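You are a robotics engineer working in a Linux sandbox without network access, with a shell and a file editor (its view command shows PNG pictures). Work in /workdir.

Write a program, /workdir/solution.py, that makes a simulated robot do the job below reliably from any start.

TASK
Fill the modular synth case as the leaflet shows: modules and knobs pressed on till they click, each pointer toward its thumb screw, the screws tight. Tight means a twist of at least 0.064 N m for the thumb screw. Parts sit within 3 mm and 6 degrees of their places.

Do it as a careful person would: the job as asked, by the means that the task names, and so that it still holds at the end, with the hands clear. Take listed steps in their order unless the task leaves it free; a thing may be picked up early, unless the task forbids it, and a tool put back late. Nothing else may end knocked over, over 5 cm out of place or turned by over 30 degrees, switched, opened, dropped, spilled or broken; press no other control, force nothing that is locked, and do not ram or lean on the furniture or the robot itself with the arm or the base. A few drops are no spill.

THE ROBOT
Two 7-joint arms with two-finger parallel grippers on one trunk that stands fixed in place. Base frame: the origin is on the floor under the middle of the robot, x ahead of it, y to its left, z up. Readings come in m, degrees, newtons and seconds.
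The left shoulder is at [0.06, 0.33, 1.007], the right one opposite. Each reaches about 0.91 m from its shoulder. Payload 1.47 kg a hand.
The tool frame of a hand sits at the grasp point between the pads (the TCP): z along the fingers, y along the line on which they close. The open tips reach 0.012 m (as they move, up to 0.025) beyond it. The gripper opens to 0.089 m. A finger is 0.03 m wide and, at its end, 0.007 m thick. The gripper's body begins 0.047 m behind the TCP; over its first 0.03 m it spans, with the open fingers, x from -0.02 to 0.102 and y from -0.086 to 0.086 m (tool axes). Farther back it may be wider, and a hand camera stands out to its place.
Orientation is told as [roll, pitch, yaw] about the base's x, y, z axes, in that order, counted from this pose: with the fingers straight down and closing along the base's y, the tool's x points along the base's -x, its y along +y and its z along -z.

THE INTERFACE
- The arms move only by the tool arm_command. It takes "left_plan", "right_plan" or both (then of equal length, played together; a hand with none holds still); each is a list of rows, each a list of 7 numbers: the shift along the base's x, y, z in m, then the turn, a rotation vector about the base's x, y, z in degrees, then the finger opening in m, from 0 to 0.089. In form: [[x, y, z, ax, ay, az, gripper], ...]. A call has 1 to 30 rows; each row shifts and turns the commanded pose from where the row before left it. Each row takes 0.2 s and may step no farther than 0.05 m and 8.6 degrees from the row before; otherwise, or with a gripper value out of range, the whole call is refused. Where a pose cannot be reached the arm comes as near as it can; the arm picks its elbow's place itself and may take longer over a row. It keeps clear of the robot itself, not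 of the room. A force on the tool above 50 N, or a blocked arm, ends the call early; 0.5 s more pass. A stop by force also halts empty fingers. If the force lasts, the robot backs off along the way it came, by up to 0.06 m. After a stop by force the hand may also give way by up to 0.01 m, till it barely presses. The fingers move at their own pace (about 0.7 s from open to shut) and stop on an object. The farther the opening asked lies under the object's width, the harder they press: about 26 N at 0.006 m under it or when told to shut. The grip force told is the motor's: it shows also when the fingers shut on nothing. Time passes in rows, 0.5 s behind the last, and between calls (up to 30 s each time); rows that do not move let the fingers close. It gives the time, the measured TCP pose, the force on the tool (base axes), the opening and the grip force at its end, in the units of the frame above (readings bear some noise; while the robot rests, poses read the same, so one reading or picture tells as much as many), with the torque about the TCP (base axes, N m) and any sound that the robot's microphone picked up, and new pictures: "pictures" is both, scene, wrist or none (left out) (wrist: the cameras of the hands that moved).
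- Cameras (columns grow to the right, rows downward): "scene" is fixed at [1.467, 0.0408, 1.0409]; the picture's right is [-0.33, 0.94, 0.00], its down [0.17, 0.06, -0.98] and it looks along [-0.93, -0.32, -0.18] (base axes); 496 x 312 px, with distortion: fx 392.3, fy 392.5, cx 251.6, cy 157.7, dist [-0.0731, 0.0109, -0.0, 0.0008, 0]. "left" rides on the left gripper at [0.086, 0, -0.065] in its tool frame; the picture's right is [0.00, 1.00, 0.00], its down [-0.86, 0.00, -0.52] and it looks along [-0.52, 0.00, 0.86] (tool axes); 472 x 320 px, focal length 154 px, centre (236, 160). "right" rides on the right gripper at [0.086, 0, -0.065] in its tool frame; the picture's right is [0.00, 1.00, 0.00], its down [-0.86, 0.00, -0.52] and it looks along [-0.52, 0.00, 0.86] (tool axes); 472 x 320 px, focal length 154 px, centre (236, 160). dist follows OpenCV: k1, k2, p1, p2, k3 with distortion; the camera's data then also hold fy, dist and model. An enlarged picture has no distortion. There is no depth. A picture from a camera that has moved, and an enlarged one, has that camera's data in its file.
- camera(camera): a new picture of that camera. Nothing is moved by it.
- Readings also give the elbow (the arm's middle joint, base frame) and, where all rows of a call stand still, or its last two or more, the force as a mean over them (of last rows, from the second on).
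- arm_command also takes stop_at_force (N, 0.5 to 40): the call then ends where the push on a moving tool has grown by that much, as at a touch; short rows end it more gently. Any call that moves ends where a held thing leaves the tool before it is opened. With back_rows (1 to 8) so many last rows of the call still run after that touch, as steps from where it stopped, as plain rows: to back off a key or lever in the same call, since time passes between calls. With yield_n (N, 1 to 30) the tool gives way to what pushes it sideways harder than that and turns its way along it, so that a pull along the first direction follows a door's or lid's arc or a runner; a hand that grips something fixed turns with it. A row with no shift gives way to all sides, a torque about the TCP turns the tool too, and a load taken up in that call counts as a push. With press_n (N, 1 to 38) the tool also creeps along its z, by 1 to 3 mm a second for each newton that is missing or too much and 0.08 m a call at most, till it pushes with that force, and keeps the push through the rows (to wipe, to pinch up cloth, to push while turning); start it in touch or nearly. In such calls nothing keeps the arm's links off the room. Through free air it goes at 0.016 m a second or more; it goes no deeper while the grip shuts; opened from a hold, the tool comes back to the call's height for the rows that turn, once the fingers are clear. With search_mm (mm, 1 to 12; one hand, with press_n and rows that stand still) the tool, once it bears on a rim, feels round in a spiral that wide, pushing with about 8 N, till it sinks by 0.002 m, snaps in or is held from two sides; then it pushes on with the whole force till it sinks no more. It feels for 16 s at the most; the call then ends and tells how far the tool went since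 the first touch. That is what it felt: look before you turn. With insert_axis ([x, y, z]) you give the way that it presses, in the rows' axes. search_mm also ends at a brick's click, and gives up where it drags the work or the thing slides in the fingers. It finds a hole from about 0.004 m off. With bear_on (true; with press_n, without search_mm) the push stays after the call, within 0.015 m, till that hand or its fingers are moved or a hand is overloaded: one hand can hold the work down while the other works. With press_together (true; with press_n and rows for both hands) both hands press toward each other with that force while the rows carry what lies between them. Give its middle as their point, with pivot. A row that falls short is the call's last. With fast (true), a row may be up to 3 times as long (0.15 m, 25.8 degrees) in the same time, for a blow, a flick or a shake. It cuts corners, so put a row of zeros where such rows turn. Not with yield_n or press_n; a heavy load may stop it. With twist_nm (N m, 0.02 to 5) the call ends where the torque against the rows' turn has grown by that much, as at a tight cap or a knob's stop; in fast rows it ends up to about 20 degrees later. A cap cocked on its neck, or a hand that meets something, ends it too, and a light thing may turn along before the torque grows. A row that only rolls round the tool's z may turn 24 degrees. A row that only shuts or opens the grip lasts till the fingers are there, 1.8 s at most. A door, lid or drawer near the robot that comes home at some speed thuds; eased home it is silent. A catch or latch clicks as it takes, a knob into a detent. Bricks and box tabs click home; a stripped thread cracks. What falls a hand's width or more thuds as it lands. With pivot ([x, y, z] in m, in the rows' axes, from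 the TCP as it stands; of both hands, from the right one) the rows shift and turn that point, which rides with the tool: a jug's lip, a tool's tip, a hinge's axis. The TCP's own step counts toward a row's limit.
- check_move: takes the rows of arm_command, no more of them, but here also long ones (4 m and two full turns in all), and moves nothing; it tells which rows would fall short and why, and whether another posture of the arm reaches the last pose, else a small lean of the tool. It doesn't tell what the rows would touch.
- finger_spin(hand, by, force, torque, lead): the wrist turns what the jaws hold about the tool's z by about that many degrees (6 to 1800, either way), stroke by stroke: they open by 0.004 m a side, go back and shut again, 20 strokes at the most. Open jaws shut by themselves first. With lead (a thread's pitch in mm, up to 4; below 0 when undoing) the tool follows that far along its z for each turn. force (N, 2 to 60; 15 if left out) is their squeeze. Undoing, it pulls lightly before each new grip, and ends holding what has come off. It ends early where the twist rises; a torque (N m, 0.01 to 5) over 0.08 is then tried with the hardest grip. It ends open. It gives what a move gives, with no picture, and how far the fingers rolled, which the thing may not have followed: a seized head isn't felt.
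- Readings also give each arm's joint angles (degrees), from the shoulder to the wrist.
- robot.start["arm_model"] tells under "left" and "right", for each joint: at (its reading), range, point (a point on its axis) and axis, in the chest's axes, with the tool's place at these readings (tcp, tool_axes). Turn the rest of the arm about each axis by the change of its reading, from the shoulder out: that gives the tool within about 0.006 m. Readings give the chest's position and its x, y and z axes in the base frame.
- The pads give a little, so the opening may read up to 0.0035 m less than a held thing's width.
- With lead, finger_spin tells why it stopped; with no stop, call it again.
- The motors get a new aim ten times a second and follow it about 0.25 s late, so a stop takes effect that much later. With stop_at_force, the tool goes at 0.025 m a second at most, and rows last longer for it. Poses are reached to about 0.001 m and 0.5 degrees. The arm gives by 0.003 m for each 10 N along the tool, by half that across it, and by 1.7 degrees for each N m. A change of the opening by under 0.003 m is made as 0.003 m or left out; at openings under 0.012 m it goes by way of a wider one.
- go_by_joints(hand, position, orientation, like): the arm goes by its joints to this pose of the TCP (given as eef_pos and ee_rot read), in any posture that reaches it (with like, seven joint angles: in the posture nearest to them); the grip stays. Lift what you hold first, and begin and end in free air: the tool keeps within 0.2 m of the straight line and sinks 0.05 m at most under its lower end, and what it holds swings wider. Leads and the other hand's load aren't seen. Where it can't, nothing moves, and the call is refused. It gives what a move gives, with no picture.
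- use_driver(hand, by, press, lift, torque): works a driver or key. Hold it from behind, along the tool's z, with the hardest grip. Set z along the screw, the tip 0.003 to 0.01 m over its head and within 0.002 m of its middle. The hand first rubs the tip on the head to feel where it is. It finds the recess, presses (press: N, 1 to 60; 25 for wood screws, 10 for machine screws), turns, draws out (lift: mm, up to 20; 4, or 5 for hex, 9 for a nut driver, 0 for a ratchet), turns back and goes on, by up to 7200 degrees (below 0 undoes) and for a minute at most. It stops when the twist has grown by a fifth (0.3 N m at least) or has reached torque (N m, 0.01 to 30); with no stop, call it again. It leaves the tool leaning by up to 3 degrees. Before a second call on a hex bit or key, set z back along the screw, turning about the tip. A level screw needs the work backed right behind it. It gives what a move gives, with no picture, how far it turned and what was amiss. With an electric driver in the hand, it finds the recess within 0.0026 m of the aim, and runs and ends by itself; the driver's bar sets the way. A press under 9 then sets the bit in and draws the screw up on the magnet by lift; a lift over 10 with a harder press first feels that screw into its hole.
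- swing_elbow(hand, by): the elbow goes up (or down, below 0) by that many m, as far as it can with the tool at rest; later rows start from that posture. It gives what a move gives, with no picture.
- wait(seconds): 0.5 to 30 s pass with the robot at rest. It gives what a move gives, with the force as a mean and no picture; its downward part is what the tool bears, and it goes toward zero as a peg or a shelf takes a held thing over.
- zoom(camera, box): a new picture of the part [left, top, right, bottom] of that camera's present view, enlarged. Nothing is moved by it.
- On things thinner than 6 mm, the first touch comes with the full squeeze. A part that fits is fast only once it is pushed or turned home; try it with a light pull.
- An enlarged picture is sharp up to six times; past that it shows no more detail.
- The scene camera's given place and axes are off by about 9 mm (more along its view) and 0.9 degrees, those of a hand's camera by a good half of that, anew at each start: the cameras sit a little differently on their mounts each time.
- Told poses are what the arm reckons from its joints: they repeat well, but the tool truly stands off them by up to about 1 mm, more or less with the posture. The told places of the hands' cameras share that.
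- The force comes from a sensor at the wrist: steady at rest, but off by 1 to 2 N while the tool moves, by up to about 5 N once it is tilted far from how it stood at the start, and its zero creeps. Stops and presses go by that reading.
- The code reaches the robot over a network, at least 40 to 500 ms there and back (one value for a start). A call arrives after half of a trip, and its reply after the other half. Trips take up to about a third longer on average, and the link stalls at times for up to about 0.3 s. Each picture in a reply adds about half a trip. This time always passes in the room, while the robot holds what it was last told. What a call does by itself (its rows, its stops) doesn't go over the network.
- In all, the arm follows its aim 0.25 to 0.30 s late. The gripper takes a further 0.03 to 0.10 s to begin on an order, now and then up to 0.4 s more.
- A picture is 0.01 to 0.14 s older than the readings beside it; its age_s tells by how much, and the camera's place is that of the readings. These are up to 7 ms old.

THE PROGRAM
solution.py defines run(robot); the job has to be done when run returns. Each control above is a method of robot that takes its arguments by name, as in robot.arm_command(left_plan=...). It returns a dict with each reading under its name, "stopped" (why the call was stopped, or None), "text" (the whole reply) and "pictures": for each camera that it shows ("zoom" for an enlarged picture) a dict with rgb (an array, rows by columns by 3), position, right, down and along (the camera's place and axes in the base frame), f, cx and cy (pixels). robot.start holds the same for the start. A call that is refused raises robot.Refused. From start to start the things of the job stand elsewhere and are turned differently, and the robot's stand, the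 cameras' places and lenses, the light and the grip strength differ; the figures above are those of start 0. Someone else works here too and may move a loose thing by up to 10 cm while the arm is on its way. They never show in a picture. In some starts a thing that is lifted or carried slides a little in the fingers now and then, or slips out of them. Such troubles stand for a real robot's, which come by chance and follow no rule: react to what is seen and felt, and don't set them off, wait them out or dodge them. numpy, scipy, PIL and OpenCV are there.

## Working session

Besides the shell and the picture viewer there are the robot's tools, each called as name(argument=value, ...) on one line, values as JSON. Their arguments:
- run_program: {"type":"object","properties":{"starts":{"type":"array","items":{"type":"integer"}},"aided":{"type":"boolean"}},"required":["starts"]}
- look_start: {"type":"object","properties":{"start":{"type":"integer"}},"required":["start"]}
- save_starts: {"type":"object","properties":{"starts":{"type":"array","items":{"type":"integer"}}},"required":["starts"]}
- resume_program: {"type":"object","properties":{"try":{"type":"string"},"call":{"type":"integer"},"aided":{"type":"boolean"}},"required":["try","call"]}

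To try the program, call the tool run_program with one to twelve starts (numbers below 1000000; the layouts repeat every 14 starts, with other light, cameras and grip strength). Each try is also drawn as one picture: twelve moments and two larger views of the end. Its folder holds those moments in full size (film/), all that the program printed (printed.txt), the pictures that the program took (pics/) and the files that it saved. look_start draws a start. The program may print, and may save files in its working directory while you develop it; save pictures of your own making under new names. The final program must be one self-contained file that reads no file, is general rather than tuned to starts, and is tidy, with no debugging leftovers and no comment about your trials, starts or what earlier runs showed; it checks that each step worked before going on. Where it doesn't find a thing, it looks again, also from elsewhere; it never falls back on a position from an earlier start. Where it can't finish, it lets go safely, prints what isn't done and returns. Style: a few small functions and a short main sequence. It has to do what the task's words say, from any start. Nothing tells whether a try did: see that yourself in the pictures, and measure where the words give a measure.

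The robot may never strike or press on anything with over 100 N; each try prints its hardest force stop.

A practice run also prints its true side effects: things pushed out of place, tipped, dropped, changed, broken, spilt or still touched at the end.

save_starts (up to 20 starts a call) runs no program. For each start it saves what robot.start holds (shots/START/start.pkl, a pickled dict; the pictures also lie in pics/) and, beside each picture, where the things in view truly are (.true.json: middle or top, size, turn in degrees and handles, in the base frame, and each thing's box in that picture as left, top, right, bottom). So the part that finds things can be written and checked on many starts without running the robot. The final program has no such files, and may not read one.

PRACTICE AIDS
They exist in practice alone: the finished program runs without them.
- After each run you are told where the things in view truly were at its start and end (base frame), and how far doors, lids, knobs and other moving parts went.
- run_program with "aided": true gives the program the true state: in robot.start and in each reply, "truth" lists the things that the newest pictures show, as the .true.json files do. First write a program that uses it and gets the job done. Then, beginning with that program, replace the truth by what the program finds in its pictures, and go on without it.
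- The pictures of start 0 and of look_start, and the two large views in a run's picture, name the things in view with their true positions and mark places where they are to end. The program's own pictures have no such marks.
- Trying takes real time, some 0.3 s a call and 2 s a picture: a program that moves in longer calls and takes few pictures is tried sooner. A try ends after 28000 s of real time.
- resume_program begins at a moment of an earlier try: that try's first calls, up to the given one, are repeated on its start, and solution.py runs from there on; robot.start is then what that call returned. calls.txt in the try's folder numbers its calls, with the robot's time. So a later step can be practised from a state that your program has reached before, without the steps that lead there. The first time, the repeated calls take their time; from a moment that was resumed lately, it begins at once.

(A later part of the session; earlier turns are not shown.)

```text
truly, at the end (base frame, m): modular synth case middle [0.741, -0.107, 0.752], turned 2.0 degrees; oscillator module middle [0.569, -0.068, 0.756], turned -177.0 degrees; noise module middle [0.71, -0.235, 0.75], turned 87.0 degrees; filter module middle [0.489, -0.065, 0.756], turned -176.0 degrees; thumb screw middle [0.832, -0.312, 0.738], turned -153.0 degrees; thumb screw middle [0.56, -0.341, 0.738], turned -165.0 degrees; thumb screw middle [0.471, -0.328, 0.738], turned -176.0 degrees; blue knob middle [0.441, -0.37, 0.738], turned 97.0 degrees; red knob middle [0.722, -0.298, 0.738], turned 63.0 degrees; screw block middle [0.525, -0.272, 0.738], turned 180.0 degrees; modular synth leaflet middle [0.69, -0.484, 0.863], turned 180.0 degrees
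[ 0.5  0.5 -1.1  0.3  0.   0.2] [-27. -12.  44. 112.   9.  66.  -7.] [[ 21.  -8.  -0. 113.   0.  65.  -0.]]
[-0.1  0.3  0.3 -0.2  0.2 -0.2] [-34. -10.  34. 113.   7.  65.  -6.] [[  3.  -8.  -0. 113.   0.  65.  -0.]]
[-0.5 -0.2 -0.4 -0.1 -0.1  0.2] [-31.  15.  37. 101. -16.  33.  11.] [[  3.  12.   0. 101.   0.  32.  -0.]]
[ 0.5 -1.1  0.3  0.1  0.2  0. ] [-17.  15.  42. 101. -19.  33.  12.] [[ 21.  12.   0. 101.   0.  32.  -0.]]
[ 0.1  0.3 -0.3 -0.1  0.2 -0. ] [ -6.  17.  50. 101. -24.  34.  15.] [[ 39.  12.   0. 101.   0.  32.  -0.]]
[-0.4 -0.  -0.  -0.1 -0.3  0. ] [-11. -11.  45. 112.  10.  66.  -8.] [[ 39.  -8.  -0. 113.   0.  65.  -0.]]
[ -0.2   0.2 -63.2  -0.1  -0.   -0.2] [  5.  25.  43. 101.   5.  18. -30.] [[ 38.  24.   7. 102.  46.  16. -62.]]
[-0.2 -0.   0.2  0.1 -0.   0. ] [  7.  -6.  25. 147.   6.  23.  -4.] [[ 32.  -5.  -0. 147.   0.  23.  -0.]]
[ 0.5 -0.3  0.2  0.4 -0.1  0. ] [  5.   7.  22. 133.  -6.  26.   5.] [[ 27.   6.   0. 133.   0.  25.  -0.]]
[ 0.4  0.6  0.1 -0.5  0.2 -0.2] [  5.  28.  15. 100. -10.  39.   6.] [[18. 27.  0. 99.  0. 39. -0.]]
[-0.3 -0.5 -0.7  0.  -0.1  0.1] [ -2.  21.  11. 114.  -8.  30.   6.] [[  8.  21.   0. 114.   0.  30.  -0.]]
[ 0.1 -0.4  1.   0.4  0.1 -0.2] [ -3.  -9.  11. 155.   3.  18.  -2.] [[  7.  -9.  -0. 155.   0.  19.  -0.]]
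[-0.1  0.  -0.   0.  -0.   0.2] [ -3.  23.   6. 113.  -4.  29.   3.] [[  3.  23.   0. 113.   0.  29.  -0.]]
[-0.3  0.5 -0.2 -0.1 -0.2  0.2] [-2. 43.  4. 81. -4. 42.  3.] [[ 1. 43.  0. 81.  0. 41. -0.]]
[ 0.   0.1 -0.  -0.1  0.4 -0.1] [ -3. -21.   4. 166.   4.  19.  -3.] [[  0. -21.  -0. 166.  -0.  20.  -0.]]
[-0.1 -0.4  0.3 -0.2 -0.3 -0.2] [ -5.  -3.   4. 149.   1.  20.  -1.] [[ -1.  -3.  -0. 149.   0.  19.  -0.]]
[-0.1  0.4  0.4  0.   0.1  0.1] [ -7. -14.   1. 152.   0.  43.  -0.] [[ -6. -14.  -0. 152.   0.  43.  -0.]]

start 5: the program ran to its end; ended at 72 s after 45 calls; force stops 0; side effects: none; picture: runs/013_start5/film.png
truly, at the start (base frame, m): modular synth case middle [0.702, -0.209, 0.752], turned -97.0 degrees; oscillator module middle [0.558, -0.258, 0.756], turned 178.0 degrees; noise module middle [0.906, -0.16, 0.75], turned 165.0 degrees; filter module middle [0.457, -0.199, 0.756], turned -157.0 degrees; thumb screw middle [0.438, -0.4, 0.738], turned 27.0 degrees; thumb screw middle [0.47, -0.304, 0.738], turned -146.0 degrees; thumb screw middle [0.729, -0.389, 0.738], turned 85.0 degrees; blue knob middle [0.49, -0.42, 0.738], turned 94.0 degrees; red knob middle [0.573, -0.455, 0.738], turned 151.0 degrees; screw block middle [0.525, -0.372, 0.738], turned 180.0 degrees; modular synth leaflet middle [0.69, -0.584, 0.863], turned 180.0 degrees
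truly, at the end (base frame, m): modular synth case middle [0.702, -0.209, 0.752], turned -97.0 degrees; oscillator module middle [0.558, -0.258, 0.756], turned 178.0 degrees; noise module middle [0.906, -0.16, 0.75], turned 165.0 degrees; filter module middle [0.457, -0.199, 0.756], turned -157.0 degrees; thumb screw middle [0.438, -0.4, 0.738], turned 27.0 degrees; thumb screw middle [0.47, -0.304, 0.738], turned -146.0 degrees; thumb screw middle [0.729, -0.389, 0.738], turned 85.0 degrees; blue knob middle [0.49, -0.42, 0.738], turned 94.0 degrees; red knob middle [0.573, -0.455, 0.738], turned 151.0 degrees; screw block middle [0.525, -0.372, 0.738], turned 180.0 degrees; modular synth leaflet middle [0.69, -0.584, 0.863], turned 180.0 degrees
[ 0.4  0.2  0.   0.1  0.  -0.1] [-24. -11.  42. 113.   9.  66.  -7.] [[ 21.  -8.   0. 113.   0.  65.   0.]]
[ 0.3  0.1 -0.1  0.  -0.1  0.2] [-31.  -9.  32. 113.   6.  66.  -4.] [[  3.  -8.   0. 113.   0.  65.   0.]]
[-0.7 -0.8  0.2  0.1  0.  -0.1] [-29.  14.  35. 101. -14.  33.   9.] [[  3.  12.   0. 101.  -0.  32.   0.]]
[ 0.9  0.6 -0.4  0.1 -0.2 -0.2] [-16.  15.  40. 101. -17.  34.  11.] [[ 21.  12.   0. 101.  -0.  32.   0.]]
[-0.3 -0.2 -0.1 -0.1  0.2  0.1] [ -4.  17.  48. 101. -22.  34.  14.] [[ 39.  12.   0. 101.  -0.  32.   0.]]
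[-0.1 -0.   0.4 -0.2 -0.  -0. ] [ -8. -11.  43. 113.   9.  66.  -7.] [[ 39.  -8.   0. 113.   0.  65.   0.]]
[ -0.2   0.6 -64.   -0.1  -0.1   0.2] [  6.  24.  42. 101.   6.  18. -30.] [[ 38.  24.   7. 102.  46.  16. -62.]]
[ 0.1 -0.   0.1  0.2  0.2  0. ] [11. 50.  1. 77. -2. 23.  1.] [[11. 50. -0. 77. -0. 23.  0.]]
[ 0.8 -0.5 -0.4  0.  -0.1 -0.1] [ 15. -23.   4. 164.   4.  24.  -2.] [[ 18. -23.   0. 164.  -0.  24.   0.]]
[-0.2  0.3  0.4  0.  -0.1  0.2] [ 10.  16.   1. 116.  -0.  34.   0.] [[ 11.  16.   0. 116.  -0.  33.   0.]]
[ 0.1 -0.1 -0.3  0.1  0.1 -0.2] [  8.  -5.  -0. 148.   0.  23.  -0.] [[  8.  -5.   0. 148.  -0.  23.   0.]]
[-0.6 -0.2 -0.2 -0.3 -0.  -0. ] [  5. -21.  -2. 166.  -1.  20.   0.] [[  4. -21.  -0. 166.  -0.  20.   0.]]
[-0.   0.1  0.3 -0.  -0.3  0.4] [ -1.  -9.  -5. 155.  -2.  19.   2.] [[ -5.  -9.   0. 155.  -0.  19.   0.]]
[ 0.5 -0.2  0.3  0.3  0.1 -0.1] [ -2.  24.  -3. 111.   2.  29.  -1.] [[ -5.  24.   0. 111.  -0.  30.   0.]]
[ 0.3 -0.5 -0.2 -0.1  0.1 -0. ] [  4. -29. -19. 170. -20.  23.  14.] [[ 38. -44. -59. 166. -61.  40.  42.]]
[-0.6  0.2  0.4  0.   0.1 -0.3] [  8. -15. -22. 160. -15.  19.  10.] [[-12. -14.   0. 161.  -0.  19.   0.]]
[ 0.1 -0.3 -0.3  0.1 -0.2  0.3] [ 11.   2. -24. 143.   1.  20.  -0.] [[-14.   2.   0. 143.  -0.  20.   0.]]

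start 6: the program ran to its end; ended at 76 s after 45 calls; force stops 0; side effects: none; picture: runs/013_start6/film.png
truly, at the start (base frame, m): modular synth case middle [0.748, -0.199, 0.752], turned -168.0 degrees; oscillator module middle [0.553, -0.169, 0.756], turned 177.0 degrees; noise module middle [0.929, -0.27, 0.756], turned 180.0 degrees; filter module middle [0.491, 0.006, 0.756], turned 157.0 degrees; thumb screw middle [0.532, -0.348, 0.738], turned -129.0 degrees; thumb screw middle [0.578, -0.328, 0.738], turned 161.0 degrees; thumb screw middle [0.718, -0.077, 0.738], turned -29.0 degrees; blue knob middle [0.703, -0.348, 0.738], turned -123.0 degrees; red knob middle [0.419, -0.259, 0.738], turned 69.0 degrees; modular synth leaflet middle [0.69, -0.484, 0.863], turned 180.0 degrees; screw block middle [0.525, -0.272, 0.738], turned 180.0 degrees
truly, at the end (base frame, m): modular synth case middle [0.748, -0.199, 0.752], turned -168.0 degrees; oscillator module middle [0.553, -0.169, 0.756], turned 177.0 degrees; noise module middle [0.929, -0.27, 0.756], turned 180.0 degrees; filter module middle [0.491, 0.006, 0.756], turned 157.0 degrees; thumb screw middle [0.532, -0.348, 0.738], turned -129.0 degrees; thumb screw middle [0.578, -0.328, 0.738], turned 161.0 degrees; thumb screw middle [0.718, -0.077, 0.738], turned -29.0 degrees; blue knob middle [0.703, -0.348, 0.738], turned -123.0 degrees; red knob middle [0.419, -0.259, 0.738], turned 69.0 degrees; modular synth leaflet middle [0.69, -0.484, 0.863], turned 180.0 degrees; screw block middle [0.525, -0.272, 0.738], turned 180.0 degrees; scrap tray middle [1.025, -0.275, 0.742], turned 180.0 degrees
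[ 0.9  0.9  0.1  0.3 -0.2 -0.3] [-24. -11.  42. 112.   8.  66.  -7.] [[ 21.  -8.  -0. 113.  -0.  65.  -0.]]
[ 0.2 -0.8 -0.1  0.1 -0.1  0. ] [-31. -10.  32. 113.   6.  66.  -4.] [[  3.  -8.  -0. 113.  -0.  65.  -0.]]
[ 0.2 -0.1 -0.4 -0.1  0.1  0. ] [-29.  14.  35. 101. -14.  33.  10.] [[  3.  12.  -0. 101.  -0.  32.  -0.]]
[-0.1  0.4 -0.2  0.  -0.1  0.2] [-15.  15.  40. 101. -17.  34.  11.] [[ 21.  12.  -0. 101.  -0.  32.  -0.]]
[ 0.6 -0.1  0.1 -0.4  0.2 -0.3] [ -4.  16.  48. 101. -21.  33.  14.] [[ 39.  12.  -0. 101.  -0.  32.  -0.]]
[-0.4 -0.2 -0.1  0.2 -0.1  0.1] [ -8. -11.  43. 112.   9.  66.  -7.] [[ 39.  -8.  -0. 113.  -0.  65.  -0.]]
[ -0.2   0.3 -62.7   0.1   0.   -0. ] [  6.  24.  42. 101.   6.  18. -31.] [[ 38.  24.   7. 102.  46.  16. -62.]]
[ 0.2  0.2 -0.6 -0.3  0.  -0.2] [ 13.   2.  24. 139.  -2.  24.   1.] [[ 38.   2.  -0. 139.  -0.  24.  -0.]]
[-0.8 -0.1 -0.   0.3 -0.2  0.3] [ 11.  31.  11. 101. -10.  34.   7.] [[ 21.  30.  -0. 102.  -0.  33.  -0.]]
[ 0.7 -0.3  0.3  0.2  0.2 -0.2] [  5.  -3.  13. 145.   1.  23.  -1.] [[ 18.  -3.  -0. 144.  -0.  23.  -0.]]
[-0.5  0.  -0.3 -0.1 -0.   0.1] [  4.  24.   7. 104.  -4.  38.   3.] [[ 11.  24.  -0. 104.  -0.  37.  -0.]]
[ 0.3 -0.3  0.2 -0.3  0.3 -0.2] [  5. -18.   7. 155.   3.  43.  -3.] [[ 11. -18.  -0. 155.  -0.  43.  -0.]]
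[ 0.4 -0.4 -0.7  0.2 -0.3  0.2] [ 3. 52.  1. 73. -2. 26.  1.] [[ 4. 52. -0. 73. -0. 25. -0.]]
[ 0.1  0.3  0.1 -0.3  0.2  0.1] [  4.  -9.   3. 155.   2.  18.  -2.] [[  7.  -9.  -0. 155.   0.  19.  -0.]]
[-0.4  0.5  0.4  0.1 -0.3  0.1] [  0.   0.   0. 145.  -0.  20.   0.] [[  0.  -0.  -0. 145.  -0.  20.  -0.]]
[ 0.4 -0.6  0.4  0.1 -0.1 -0.2] [ -1.  -8.  -1. 154.  -0.  19.   0.] [[ -2.  -8.  -0. 154.  -0.  19.  -0.]]
[ 0.1  0.  -0.3  0.   0.2  0.3] [ -1.  20.  -1. 118.   0.  27.   0.] [[ -2.  20.  -0. 118.  -0.  27.  -0.]]

start 7: the program ran to its end; ended at 63 s after 44 calls; force stops 0; side effects: none; picture: runs/013_start7/film.png
truly, at the start (base frame, m): modular synth case middle [0.77, -0.239, 0.752], turned -92.0 degrees; oscillator module middle [0.568, -0.139, 0.756], turned 3.0 degrees; noise module middle [0.906, -0.2, 0.75], turned -7.0 degrees; filter module middle [0.471, -0.165, 0.756], turned 165.0 degrees; thumb screw middle [0.478, -0.323, 0.738], turned 15.0 degrees; thumb screw middle [0.631, -0.186, 0.738], turned 101.0 degrees; thumb screw middle [0.69, -0.072, 0.738], turned 136.0 degrees; blue knob middle [0.521, -0.347, 0.738], turned 7.0 degrees; red knob middle [0.665, -0.142, 0.738], turned -16.0 degrees; screw block middle [0.525, -0.272, 0.738], turned 180.0 degrees; modular synth leaflet middle [0.69, -0.484, 0.863], turned 180.0 degrees
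truly, at the end (base frame, m): modular synth case middle [0.77, -0.239, 0.752], turned -92.0 degrees; oscillator module middle [0.568, -0.139, 0.756], turned 3.0 degrees; noise module middle [0.906, -0.2, 0.75], turned -7.0 degrees; filter module middle [0.471, -0.165, 0.756], turned 165.0 degrees; thumb screw middle [0.478, -0.323, 0.738], turned 15.0 degrees; thumb screw middle [0.631, -0.186, 0.738], turned 101.0 degrees; thumb screw middle [0.69, -0.072, 0.738], turned 136.0 degrees; blue knob middle [0.521, -0.347, 0.738], turned 7.0 degrees; red knob middle [0.665, -0.142, 0.738], turned -16.0 degrees; screw block middle [0.525, -0.272, 0.738], turned 180.0 degrees; modular synth leaflet middle [0.69, -0.484, 0.863], turned 180.0 degrees
[ 0.3  1.  -0.4 -0.1 -0.1  0.2] [ 63. -11. -39. 113.  -8.  66.   6.] [[ 21.  -8.   0. 113.   0.  65.   0.]]
[ 0.1 -0.9 -0.5  0.4 -0.1 -0. ] [ 55. -12. -47. 112. -11.  66.   8.] [[  3.  -8.   0. 113.   0.  65.   0.]]
[-0.2  0.3 -0.3 -0.3 -0.  -0.3] [ 45.  16. -47. 101.  22.  34. -15.] [[  3.  12.   0. 101.  -0.  32.   0.]]
[-0.1 -0.2  0.2  0.   0.1  0.1] [ 58.  15. -41. 101.  17.  33. -11.] [[ 21.  12.   0. 101.  -0.  32.   0.]]
[ 0.4  0.3 -0.5  0.3 -0.1  0.4] [ 68.  13. -31. 101.  12.  33.  -7.] [[ 39.  12.   0. 101.  -0.  32.   0.]]
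[-0.4  0.4  0.6 -0.2  0.1 -0.3] [ 73. -10. -32. 113.  -6.  65.   4.] [[ 39.  -8.   0. 113.   0.  65.   0.]]
[  0.1  -0.3 -63.9   0.2  -0.1  -0.2] [ 63.  21. -23.  97.  52.  29. -60.] [[ 38.  24.   7. 102.  46.  16. -62.]]
[ 0.3  0.3  0.3 -0.1  0.2 -0. ] [ 60.  34. -42. 107.  37.  36. -24.] [[ 22.  26.   0. 109.   0.  30.   0.]]
[-0.2 -0.4 -0.1 -0.1  0.1 -0. ] [ 84.   4. -63. 140.   8.  24.  -6.] [[ 21.   2.   0. 140.   0.  24.   0.]]
[ 0.1  0.   0.8  0.1 -0.2 -0. ] [ 60.  26. -44. 118.  34.  31. -23.] [[ 17.  18.   0. 120.   0.  26.   0.]]
[ 0.3  0.1 -0.5  0.1  0.3  0.4] [ 56. -21. -39. 158. -29.  26.  21.] [[ 22. -17.   0. 159.   0.  23.   0.]]
[-0.8 -0.   0.3  0.  -0.  -0.3] [ 54.  15. -39. 130.  21.  25. -16.] [[ 14.  11.   0. 130.   0.  23.   0.]]
[ 0.6 -0.2 -0.2  0.  -0.2 -0.1] [ 26.  52. -24.  77.  35.  26. -21.] [[ 9. 49. -0. 79.  0. 22.  0.]]
[ 0.3 -0.3 -0.1  0.1  0.   0. ] [ 35.  31. -32.  98.  24.  42. -15.] [[ 7. 27.  0. 99.  0. 39.  0.]]
[-0.1  0.1  0.2 -0.1  0.2 -0. ] [ 42. -11. -37. 155. -17.  19.  12.] [[  7.  -9.   0. 155.   0.  19.   0.]]
[-0.4  0.2  0.2 -0.1 -0.  -0.1] [ 29. -22. -33. 164. -28.  22.  20.] [[  1. -19.   0. 165.   0.  19.   0.]]
[ 0.1 -0.4 -0.   0.2 -0.2  0. ] [ 33. -12. -38. 156. -20.  20.  15.] [[ -2. -10.   0. 156.   0.  19.   0.]]

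start 8: the program ran to its end; ended at 74 s after 45 calls; force stops 0; side effects: none; picture: runs/013_start8/film.png
truly, at the start (base frame, m): modular synth case middle [0.726, -0.079, 0.752], turned 77.0 degrees; oscillator module middle [0.583, -0.073, 0.756], turned 176.0 degrees; noise module middle [0.87, -0.296, 0.75], turned 112.0 degrees; filter module middle [0.458, -0.156, 0.756], turned 170.0 degrees; thumb screw middle [0.556, 0.036, 0.738], turned 178.0 degrees; thumb screw middle [0.632, -0.282, 0.738], turned -8.0 degrees; thumb screw middle [0.761, -0.349, 0.738], turned -48.0 degrees; blue knob middle [0.726, -0.268, 0.738], turned 171.0 degrees; red knob middle [0.626, -0.339, 0.738], turned 124.0 degrees; screw block middle [0.525, -0.272, 0.738], turned 180.0 degrees; modular synth leaflet middle [0.7, -0.484, 0.863], turned 180.0 degrees
truly, at the end (base frame, m): modular synth case middle [0.726, -0.079, 0.752], turned 77.0 degrees; oscillator module middle [0.583, -0.073, 0.756], turned 176.0 degrees; noise module middle [0.87, -0.296, 0.75], turned 112.0 degrees; filter module middle [0.458, -0.156, 0.756], turned 170.0 degrees; thumb screw middle [0.556, 0.036, 0.738], turned 178.0 degrees; thumb screw middle [0.632, -0.282, 0.738], turned -8.0 degrees; thumb screw middle [0.761, -0.349, 0.738], turned -48.0 degrees; blue knob middle [0.726, -0.268, 0.738], turned 171.0 degrees; red knob middle [0.626, -0.339, 0.738], turned 124.0 degrees; modular synth leaflet middle [0.7, -0.484, 0.863], turned 180.0 degrees; screw block middle [0.525, -0.272, 0.738], turned 180.0 degrees; scrap tray middle [1.025, -0.275, 0.742], turned 180.0 degrees
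[-0.9  0.   0.   0.3 -0.2 -0.1] [-28. -11.  45. 112.   9.  66.  -7.] [[ 21.  -8.   0. 113.  -0.  65.  -0.]]
[ 0.1 -0.1 -0.2  0.1  0.3 -0.2] [-38. -10.  37. 113.   8.  65.  -6.] [[  3.  -8.   0. 113.  -0.  65.  -0.]]
[-0.5  0.  -0.6  0.  -0.1  0.2] [-32.  15.  39. 101. -17.  33.  11.] [[  3.  12.   0. 101.  -0.  32.  -0.]]
[ 0.9 -0.2  0.6 -0.2 -0.1 -0.2] [-19.  16.  44. 101. -19.  33.  12.] [[ 21.  12.   0. 101.  -0.  32.  -0.]]
[ 0.4  0.1  0.6 -0.1 -0.2  0.1] [ -6.  18.  51. 100. -24.  35.  15.] [[ 39.  12.   0. 101.  -0.  32.  -0.]]
[-0.3 -0.2 -0.3 -0.   0.2  0.1] [-11. -12.  46. 113.  10.  66.  -8.] [[ 39.  -8.   0. 113.  -0.  65.  -0.]]
[ -0.9   0.4 -64.3   0.3   0.1  -0.1] [  5.  25.  43. 101.   4.  19. -29.] [[ 38.  24.   7. 102.  46.  16. -62.]]
[ 0.4 -0.3  0.7  0.  -0.  -0.2] [ 19.  16.  17. 124. -10.  25.   7.] [[ 36.  16.   0. 124.  -0.  25.  -0.]]
[ 0.1  0.2 -0.7 -0.2  0.   0.2] [ 12.   8.  14. 131.  -4.  26.   3.] [[ 26.   8.   0. 131.  -0.  26.  -0.]]
[-0.1  0.7  1.1  0.4 -0.2  0.1] [ 12.  27.  10. 100.  -8.  39.   5.] [[ 21.  26.   0. 101.  -0.  38.  -0.]]
[-0.1 -0.7 -0.3 -0.3  0.2 -0. ] [ 15. -19.  10. 161.   8.  23.  -6.] [[ 24. -19.   0. 161.  -0.  23.   0.]]
[ 0.1  0.2  0.2  0.  -0.2 -0.3] [  5.  24.   0. 112.  -0.  30.  -0.] [[  5.  24.   0. 112.  -0.  29.  -0.]]
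[-0.1  0.2  0.1 -0.   0.1  0.5] [  6.  -9.   2. 155.   0.  18.   0.] [[  7.  -9.   0. 155.  -0.  19.   0.]]
[ 0.  -0.3 -0.5  0.  -0.1 -0.3] [  4.   9.   0. 134.   0.  22.  -0.] [[  5.   9.   0. 134.  -0.  22.  -0.]]
[ 0.7  0.2 -0.1  0.1 -0.2 -0.3] [ 3. 51. -0. 64.  0. 50. -0.] [[ 2. 51.  0. 64.  0. 50. -0.]]
[-0.2 -0.4  0.2 -0.3  0.3  0.1] [  1.   8.  -2. 136.   1.  21.  -1.] [[ -1.   8.   0. 135.  -0.  22.   0.]]
[-0.8  0.7 -0.1  0.2 -0.1  0.4] [  0.  30.  -2. 103.   1.  33.  -0.] [[ -2.  29.   0. 103.  -0.  33.  -0.]]

start 9: the program ran to its end; ended at 69 s after 45 calls; force stops 0; side effects: none; picture: runs/013_start9/film.png
truly, at the start (base frame, m): modular synth case middle [0.738, -0.287, 0.752], turned 180.0 degrees; oscillator module middle [0.566, -0.255, 0.756], turned -180.0 degrees; noise module middle [0.919, -0.25, 0.75], turned 6.0 degrees; filter module middle [0.493, -0.234, 0.756], turned -179.0 degrees; thumb screw middle [0.731, -0.411, 0.738], turned 6.0 degrees; thumb screw middle [0.664, -0.411, 0.738], turned -109.0 degrees; thumb screw middle [0.536, -0.44, 0.738], turned -113.0 degrees; blue knob middle [0.614, -0.442, 0.738], turned 61.0 degrees; red knob middle [0.698, -0.061, 0.738], turned -40.0 degrees; screw block middle [0.525, -0.372, 0.738], turned 180.0 degrees; modular synth leaflet middle [0.688, -0.578, 0.863], turned 178.0 degrees
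truly, at the end (base frame, m): modular synth case middle [0.738, -0.287, 0.752], turned 180.0 degrees; oscillator module middle [0.566, -0.255, 0.756], turned -180.0 degrees; noise module middle [0.919, -0.25, 0.75], turned 6.0 degrees; filter module middle [0.493, -0.234, 0.756], turned -179.0 degrees; thumb screw middle [0.731, -0.411, 0.738], turned 6.0 degrees; thumb screw middle [0.664, -0.411, 0.738], turned -109.0 degrees; thumb screw middle [0.536, -0.44, 0.738], turned -113.0 degrees; blue knob middle [0.614, -0.442, 0.738], turned 61.0 degrees; red knob middle [0.698, -0.061, 0.738], turned -40.0 degrees; screw block middle [0.525, -0.372, 0.738], turned 180.0 degrees; modular synth leaflet middle [0.688, -0.578, 0.863], turned 178.0 degrees
[ 0.2 -0.1  0.9  0.3 -0.1  0.2] [-30. -12.  46. 112.  10.  66.  -7.] [[ 21.  -8.   0. 113.   0.  65.  -0.]]
[-0.1  0.1 -0.1 -0.2  0.1 -0.3] [-36. -10.  36. 113.   7.  66.  -6.] [[  3.  -8.   0. 113.   0.  65.  -0.]]
[ 0.2 -0.2  0.3  0.1  0.1  0.3] [-31.  14.  38. 101. -16.  33.  11.] [[  3.  12.   0. 101.   0.  32.  -0.]]
[ 0.3 -0.3 -0.5  0.  -0.1 -0.1] [-18.  16.  43. 101. -19.  34.  12.] [[ 21.  12.   0. 101.   0.  32.  -0.]]
[ 0.2  0.7 -0.3 -0.3  0.1  0.2] [ -6.  17.  50. 101. -23.  34.  15.] [[ 39.  12.   0. 101.   0.  32.  -0.]]
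[-0.2 -0.2  0.7  0.2  0.2 -0.2] [-10. -12.  45. 113.  10.  66.  -8.] [[ 39.  -8.   0. 113.   0.  65.  -0.]]
[ -0.1  -0.1 -64.2   0.2  -0.4   0.1] [  6.  25.  43. 101.   4.  19. -29.] [[ 38.  24.   7. 102.  46.  16. -62.]]
[ 0.2  0.4  0.2  0.   0.1 -0.2] [ 14.  28.  10. 106.  -9.  32.   6.] [[ 23.  28.  -0. 106.   0.  32.  -0.]]
[-0.  -0.4  0.2 -0.3  0.2  0.1] [  8. -17.   5. 159.   4.  23.  -3.] [[ 13. -17.   0. 159.   0.  23.  -0.]]
[ 0.1  0.   0.1  0.4 -0.4 -0.2] [ 5. 50.  0. 76. -1. 24.  0.] [[ 5. 50. -0. 77.  0. 23. -0.]]
[-0.2 -0.2  0.1  0.1  0.3  0.1] [  6.  -4.   2. 146.   0.  22.  -0.] [[  8.  -4.   0. 146.   0.  23.  -0.]]
[-0.2 -0.4 -0.2 -0.4 -0.3  0. ] [  4.  20.   0. 109.   1.  36.  -0.] [[  4.  20.   0. 109.   0.  35.  -0.]]
[-0.1 -0.   0.4  0.   0.3 -0.1] [ -1.  -9.  -4. 156.  -2.  18.   1.] [[ -5.  -9.   0. 155.   0.  19.  -0.]]
[ 0.2  0.2  0.5  0.4 -0.1  0.2] [ -3.  25.  -4. 110.   2.  30.  -1.] [[ -7.  25.  -0. 110.   0.  30.  -0.]]
[ 0.4  0.5 -0.7 -0.1 -0.2  0. ] [ -4.  15.  -4. 126.   2.  25.  -2.] [[ -8.  15.   0. 126.   0.  25.  -0.]]
[-0.  -0.2 -0.1  0.   0.1 -0.1] [ -7.  -5.  -6. 151.  -2.  19.   1.] [[-13.  -5.   0. 151.   0.  19.  -0.]]
[-0.8 -0.5  0.2 -0.1  0.   0. ] [ -6.   8.  -6. 135.   2.  22.  -1.] [[-11.   8.   0. 136.   0.  22.  -0.]]

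start 10: the program ran to its end; ended at 71 s after 45 calls; force stops 0; side effects: none; picture: runs/013_start10/film.png
truly, at the start (base frame, m): modular synth case middle [0.748, -0.183, 0.752], turned -74.0 degrees; oscillator module middle [0.575, -0.165, 0.756], turned -164.0 degrees; noise module middle [0.911, -0.333, 0.756], turned -170.0 degrees; filter module middle [0.48, -0.261, 0.756], turned 175.0 degrees; thumb screw middle [0.784, -0.342, 0.738], turned -92.0 degrees; thumb screw middle [0.486, -0.443, 0.738], turned 58.0 degrees; thumb screw middle [0.416, -0.295, 0.738], turned 70.0 degrees; blue knob middle [0.436, -0.161, 0.738], turned -79.0 degrees; red knob middle [0.682, -0.382, 0.738], turned 86.0 degrees; screw block middle [0.525, -0.372, 0.738], turned 180.0 degrees; modular synth leaflet middle [0.69, -0.584, 0.863], turned 180.0 degrees
truly, at the end (base frame, m): modular synth case middle [0.748, -0.183, 0.752], turned -74.0 degrees; oscillator module middle [0.575, -0.165, 0.756], turned -164.0 degrees; noise module middle [0.911, -0.333, 0.756], turned -170.0 degrees; filter module middle [0.48, -0.261, 0.756], turned 175.0 degrees; thumb screw middle [0.784, -0.342, 0.738], turned -92.0 degrees; thumb screw middle [0.486, -0.443, 0.738], turned 58.0 degrees; thumb screw middle [0.416, -0.295, 0.738], turned 70.0 degrees; blue knob middle [0.436, -0.161, 0.738], turned -79.0 degrees; red knob middle [0.682, -0.382, 0.738], turned 86.0 degrees; screw block middle [0.525, -0.372, 0.738], turned 180.0 degrees; modular synth leaflet middle [0.69, -0.584, 0.863], turned 180.0 degrees
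[ 0.7  0.7 -0.5  0.2 -0.   0.2] [-27. -12.  44. 113.   9.  66.  -7.] [[ 21.  -8.  -0. 113.   0.  65.  -0.]]
[-0.4  0.7  0.4  0.  -0.1  0. ] [-37. -10.  37. 113.   7.  66.  -6.] [[  3.  -8.  -0. 113.   0.  65.  -0.]]
[ 0.4 -0.4 -0.4 -0.   0.   0. ] [-29.  14.  35. 101. -14.  33.   9.] [[  3.  12.  -0. 101.  -0.  32.   0.]]
[ 0.6  0.3 -0.1  0.1  0.2 -0.1] [-18.  15.  43. 101. -19.  33.  12.] [[ 21.  12.  -0. 101.  -0.  32.   0.]]
[-0.2 -0.   0.5 -0.2 -0.2 -0.1] [ -4.  17.  48. 101. -22.  34.  14.] [[ 39.  12.  -0. 101.  -0.  32.   0.]]
[0.  0.1 0.1 0.  0.1 0. ] [-12. -12.  47. 113.  10.  66.  -8.] [[ 39.  -8.  -0. 113.   0.  65.  -0.]]
[ -0.8  -0.8 -63.4   0.2   0.   -0.1] [  7.  24.  42. 101.   6.  19. -30.] [[ 38.  24.   7. 102.  46.  16. -62.]]
[ 0.5  0.6 -0.  -0.1 -0.   0.1] [  7. -22.  21. 165.  19.  21. -14.] [[ 24. -20.  -0. 166.   0.  20.  -0.]]
[-0.8  0.1  0.4 -0.2 -0.1 -0.2] [ -3.   1.  21. 140.  -1.  24.   0.] [[ 18.   1.  -0. 140.  -0.  24.   0.]]
[0.5 0.6 0.1 0.1 0.1 0.2] [ -3.  25.  17. 103. -11.  38.   8.] [[ 12.  25.  -0. 103.  -0.  38.   0.]]
[ 0.2 -0.5 -0.9  0.1  0.  -0.1] [ -1. -22.  12. 162.  10.  24.  -7.] [[  9. -21.  -0. 162.   0.  24.  -0.]]
[ 0.3  0.2  0.1 -0.   0.1  0.1] [ -5. -20.  11. 157.   6.  43.  -4.] [[  6. -20.  -0. 156.   0.  43.  -0.]]
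[-0.5 -0.6  0.5 -0.  -0.3  0.1] [-2. 48.  3. 81. -4. 22.  3.] [[-0. 47. -0. 81. -0. 22.  0.]]
[ 0.4  0.   0.1  0.   0.4 -0.3] [-4. 33.  4. 97. -3. 34.  2.] [[-1. 33. -0. 97. -0. 35.  0.]]
[-0.   0.1 -0.3 -0.  -0.1  0.2] [ -7.  -9.   2. 155.   1.  19.  -0.] [[ -5.  -9.  -0. 155.   0.  19.  -0.]]
[-0.2  0.2  0.5 -0.1 -0.2  0. ] [ -6.  17.   2. 122.  -1.  26.   1.] [[ -5.  17.  -0. 122.  -0.  26.   0.]]
[ 0.2 -0.1 -0.4 -0.   0.2 -0.2] [-12. -14.  -4. 161.  -2.  19.   1.] [[-15. -14.  -0. 160.   0.  19.  -0.]]

start 11: the program ran to its end; ended at 77 s after 45 calls; force stops 0; side effects: none; picture: runs/013_start11/film.png
truly, at the start (base frame, m): modular synth case middle [0.687, -0.316, 0.752], turned 88.0 degrees; oscillator module middle [0.671, -0.089, 0.756], turned -177.0 degrees; noise module middle [0.882, -0.22, 0.75], turned 51.0 degrees; filter module middle [0.545, -0.163, 0.756], turned -179.0 degrees; thumb screw middle [0.432, -0.412, 0.738], turned 162.0 degrees; thumb screw middle [0.498, -0.425, 0.738], turned 116.0 degrees; thumb screw middle [0.552, -0.31, 0.738], turned -13.0 degrees; blue knob middle [0.545, -0.431, 0.738], turned -17.0 degrees; red knob middle [0.545, -0.272, 0.738], turned 171.0 degrees; screw block middle [0.525, -0.372, 0.738], turned 180.0 degrees; modular synth leaflet middle [0.704, -0.57, 0.863], turned 178.0 degrees
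truly, at the end (base frame, m): modular synth case middle [0.687, -0.316, 0.752], turned 88.0 degrees; oscillator module middle [0.671, -0.089, 0.756], turned -177.0 degrees; noise module middle [0.882, -0.22, 0.75], turned 51.0 degrees; filter module middle [0.545, -0.163, 0.756], turned -179.0 degrees; thumb screw middle [0.432, -0.412, 0.738], turned 162.0 degrees; thumb screw middle [0.498, -0.425, 0.738], turned 116.0 degrees; thumb screw middle [0.552, -0.31, 0.738], turned -13.0 degrees; blue knob middle [0.545, -0.431, 0.738], turned -17.0 degrees; red knob middle [0.545, -0.272, 0.738], turned 171.0 degrees; screw block middle [0.525, -0.372, 0.738], turned 180.0 degrees; modular synth leaflet middle [0.704, -0.57, 0.863], turned 178.0 degrees
[ 0.4 -0.3  0.1  0.3  0.1 -0. ] [-27. -11.  44. 113.   9.  66.  -7.] [[ 21.  -8.   0. 113.   0.  65.  -0.]]
[-0.   0.1 -0.3 -0.1 -0.2 -0.1] [-37. -10.  37. 112.   7.  66.  -6.] [[  3.  -8.   0. 113.   0.  65.  -0.]]
[-0.2  0.5  0.1 -0.1  0.1  0.3] [-29.  14.  35. 101. -15.  33.  10.] [[  3.  12.   0. 101.   0.  32.  -0.]]
[ 0.2  0.  -0.4  0.1 -0.1  0.1] [-18.  16.  43. 101. -19.  34.  12.] [[ 21.  12.   0. 101.   0.  32.  -0.]]
[-0.4 -0.5 -0.  -0.1  0.2 -0.1] [ -6.  18.  50. 100. -24.  34.  15.] [[ 39.  12.   0. 101.   0.  32.  -0.]]
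[-0.   0.4 -0.3 -0.  -0.3  0.1] [-11. -12.  45. 112.  10.  66.  -8.] [[ 39.  -8.   0. 113.   0.  65.  -0.]]
[ -0.1   0.1 -63.4  -0.3   0.1  -0.1] [  7.  24.  41. 101.   7.  18. -32.] [[ 38.  24.   7. 102.  46.  16. -62.]]
[-0.1  0.3 -0.2  0.2 -0.2 -0.3] [ 12.  21.  10. 114.  -6.  31.   4.] [[ 22.  20.   0. 114.   0.  31.  -0.]]
[-0.2 -0.7  0.8  0.2  0.3  0.2] [  9.  -4.  10. 146.   0.  22.   0.] [[ 19.  -4.   0. 146.   0.  23.  -0.]]
[ 0.   0.5 -0.4 -0.2 -0.1 -0.1] [ 6. 57.  2. 53. -2. 55.  1.] [[ 8. 57.  0. 54.  0. 54. -0.]]
[-0.1  0.4  0.1 -0.  -0.   0. ] [  4.  -5.   3. 151.   1.  19.  -0.] [[  7.  -5.   0. 151.   0.  19.  -0.]]
[ 0.4 -0.7  0.2 -0.   0.   0. ] [  2.  -4.   1. 150.   0.  19.   0.] [[  2.  -4.   0. 150.   0.  19.  -0.]]
[-0.5 -0.1 -0.3  0.  -0.1 -0. ] [  1.  12.   0. 122.  -0.  32.   0.] [[  1.  11.   0. 122.   0.  32.  -0.]]
[ 0.2  0.3 -0.3 -0.1  0.3  0.1] [ -3.  -9.  -3. 156.  -1.  18.   1.] [[ -5.  -9.  -0. 155.   0.  19.  -0.]]
[ 0.1 -0.5  0.9  0.1 -0.3  0.2] [-12. -28.  -0. 171.  -1.  22.   1.] [[-64. -50.  62. 166.  66.  46. -45.]]
[-0.2  0.4 -0.  -0.1  0.1 -0.1] [-11. -13.  -2. 159.  -0.  18.   0.] [[-12. -13.  -0. 159.   0.  19.  -0.]]
[-0.2  0.  -0.1 -0.1  0.1 -0.1] [-10.  -4.  -1. 150.   0.  19.  -0.] [[-12.  -4.   0. 150.   0.  19.  -0.]]

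start 12: the program ran to its end; ended at 58 s after 44 calls; force stops 0; side effects: none; picture: runs/013_start12/film.png
truly, at the start (base frame, m): modular synth case middle [0.806, -0.001, 0.752], turned -16.0 degrees; oscillator module middle [0.61, 0.059, 0.756], turned -5.0 degrees; noise module middle [0.758, -0.179, 0.75], turned -84.0 degrees; filter module middle [0.492, 0.068, 0.756], turned -27.0 degrees; thumb screw middle [0.619, -0.159, 0.738], turned -10.0 degrees; thumb screw middle [0.567, -0.109, 0.738], turned 11.0 degrees; thumb screw middle [0.633, -0.228, 0.738], turned -41.0 degrees; blue knob middle [0.431, -0.086, 0.738], turned 108.0 degrees; red knob middle [0.623, -0.094, 0.738], turned -123.0 degrees; screw block middle [0.525, -0.172, 0.738], turned 180.0 degrees; modular synth leaflet middle [0.69, -0.384, 0.863], turned 180.0 degrees
truly, at the end (base frame, m): modular synth case middle [0.806, -0.001, 0.752], turned -16.0 degrees; oscillator module middle [0.61, 0.059, 0.756], turned -5.0 degrees; noise module middle [0.758, -0.179, 0.75], turned -84.0 degrees; filter module middle [0.492, 0.068, 0.756], turned -27.0 degrees; thumb screw middle [0.619, -0.159, 0.738], turned -10.0 degrees; thumb screw middle [0.567, -0.109, 0.738], turned 11.0 degrees; thumb screw middle [0.633, -0.228, 0.738], turned -41.0 degrees; blue knob middle [0.431, -0.086, 0.738], turned 108.0 degrees; red knob middle [0.623, -0.094, 0.738], turned -123.0 degrees; screw block middle [0.525, -0.172, 0.738], turned 180.0 degrees; modular synth leaflet middle [0.69, -0.384, 0.863], turned 180.0 degrees
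[ 0.5  0.6  0.2  0.3 -0.1  0.1] [ 17.  -8.   4. 113.   0.  65.  -0.] [[ 21.  -8.   0. 113.  -0.  65.   0.]]
[ 0.7  0.5  0.4 -0.1 -0.  -0.3] [  8.  -8.  -5. 113.  -1.  65.   0.] [[  3.  -8.   0. 113.  -0.  65.   0.]]
[-0.7 -0.2 -0.1 -0.5 -0.1  0.4] [  7.  12.  -5. 101.   2.  32.  -1.] [[  3.  12.  -0. 101.  -0.  32.   0.]]
[ 0.8  0.2  0.6  0.3  0.4 -0.1] [ 18.  12.   4. 102.  -2.  31.   1.] [[ 21.  12.  -0. 101.  -0.  32.   0.]]
[-0.  -0.4 -0.6 -0.1 -0.2 -0.1] [ 28.  12.  12. 101.  -4.  32.   3.] [[ 39.  12.  -0. 101.  -0.  32.   0.]]
[-0.2 -0.  -0.  -0.1  0.  -0. ] [ 26.  -8.  12. 113.   2.  65.  -2.] [[ 39.  -8.   0. 113.  -0.  65.   0.]]
[ -0.3   0.3 -63.4   0.2  -0.    0.4] [ 30.  20.  15. 100.  30.  21. -46.] [[ 38.  24.   7. 102.  46.  16. -62.]]
[ 0.9 -0.4 -0.3 -0.2 -0.1 -0.3] [ 44.   9.  -1. 130.   1.  26.  -1.] [[ 43.   9.   0. 130.  -0.  26.   0.]]
[-1.1  0.7  0.4 -0.  -0.1 -0. ] [ 38.  23.  -4. 110.   3.  32.  -2.] [[ 35.  23.  -0. 110.  -0.  32.   0.]]
[ 0.5 -0.8 -0.2  0.1  0.3  0.1] [27. 48. -6. 64.  5. 53. -2.] [[24. 48. -0. 64. -0. 53.  0.]]
[ 0.6 -0.   0.4 -0.2 -0.1  0.1] [ 36. -14.  -3. 160.  -2.  19.   1.] [[ 33. -14.   0. 160.  -0.  19.   0.]]
[-0.8 -0.5 -0.3 -0.  -0.2  0. ] [ 32.  15. -10. 125.   6.  25.  -4.] [[ 23.  15.  -0. 126.  -0.  25.   0.]]
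[ 0.4  0.7  0.2 -0.  -0.1 -0.1] [ 33.   6. -10. 138.   3.  21.  -2.] [[ 24.   6.   0. 138.  -0.  21.   0.]]
[-0.3 -0.5 -0.4  0.3  0.2 -0.2] [ 29.  11. -12. 131.   4.  23.  -3.] [[ 17.  11.  -0. 131.  -0.  23.   0.]]
[ 0.3  0.1  0.5 -0.3  0.   0.2] [ 30.  -5. -12. 151.  -2.  19.   1.] [[ 19.  -5.   0. 151.  -0.  19.   0.]]
[ 0.3 -0.2 -0.6  0.1  0.1 -0.2] [20. 31. -9. 99.  8. 36. -5.] [[12. 30. -0. 99. -0. 35.  0.]]
[-0.2 -0.   0.1  0.2 -0.2  0.3] [ 22.  11. -11. 132.   4.  23.  -3.] [[ 10.  10.  -0. 132.  -0.  23.   0.]]
```

```bash
cd /workdir; ls runs; grep -l -E "Trace|no view" runs/0{1[3-9],2*}_*/printed.txt
```

```text
002_start9
003_start9
004_start4
005_start5
006_start2
007_start4
008_start4
009_start4
010_start4
011_start4
012_start4
013_start0
013_start1
013_start10
013_start11
013_start12
013_start2
013_start3
013_start5
013_start6
013_start7
013_start8
013_start9grep: runs/02*_*/printed.txt: No such file or directory
```

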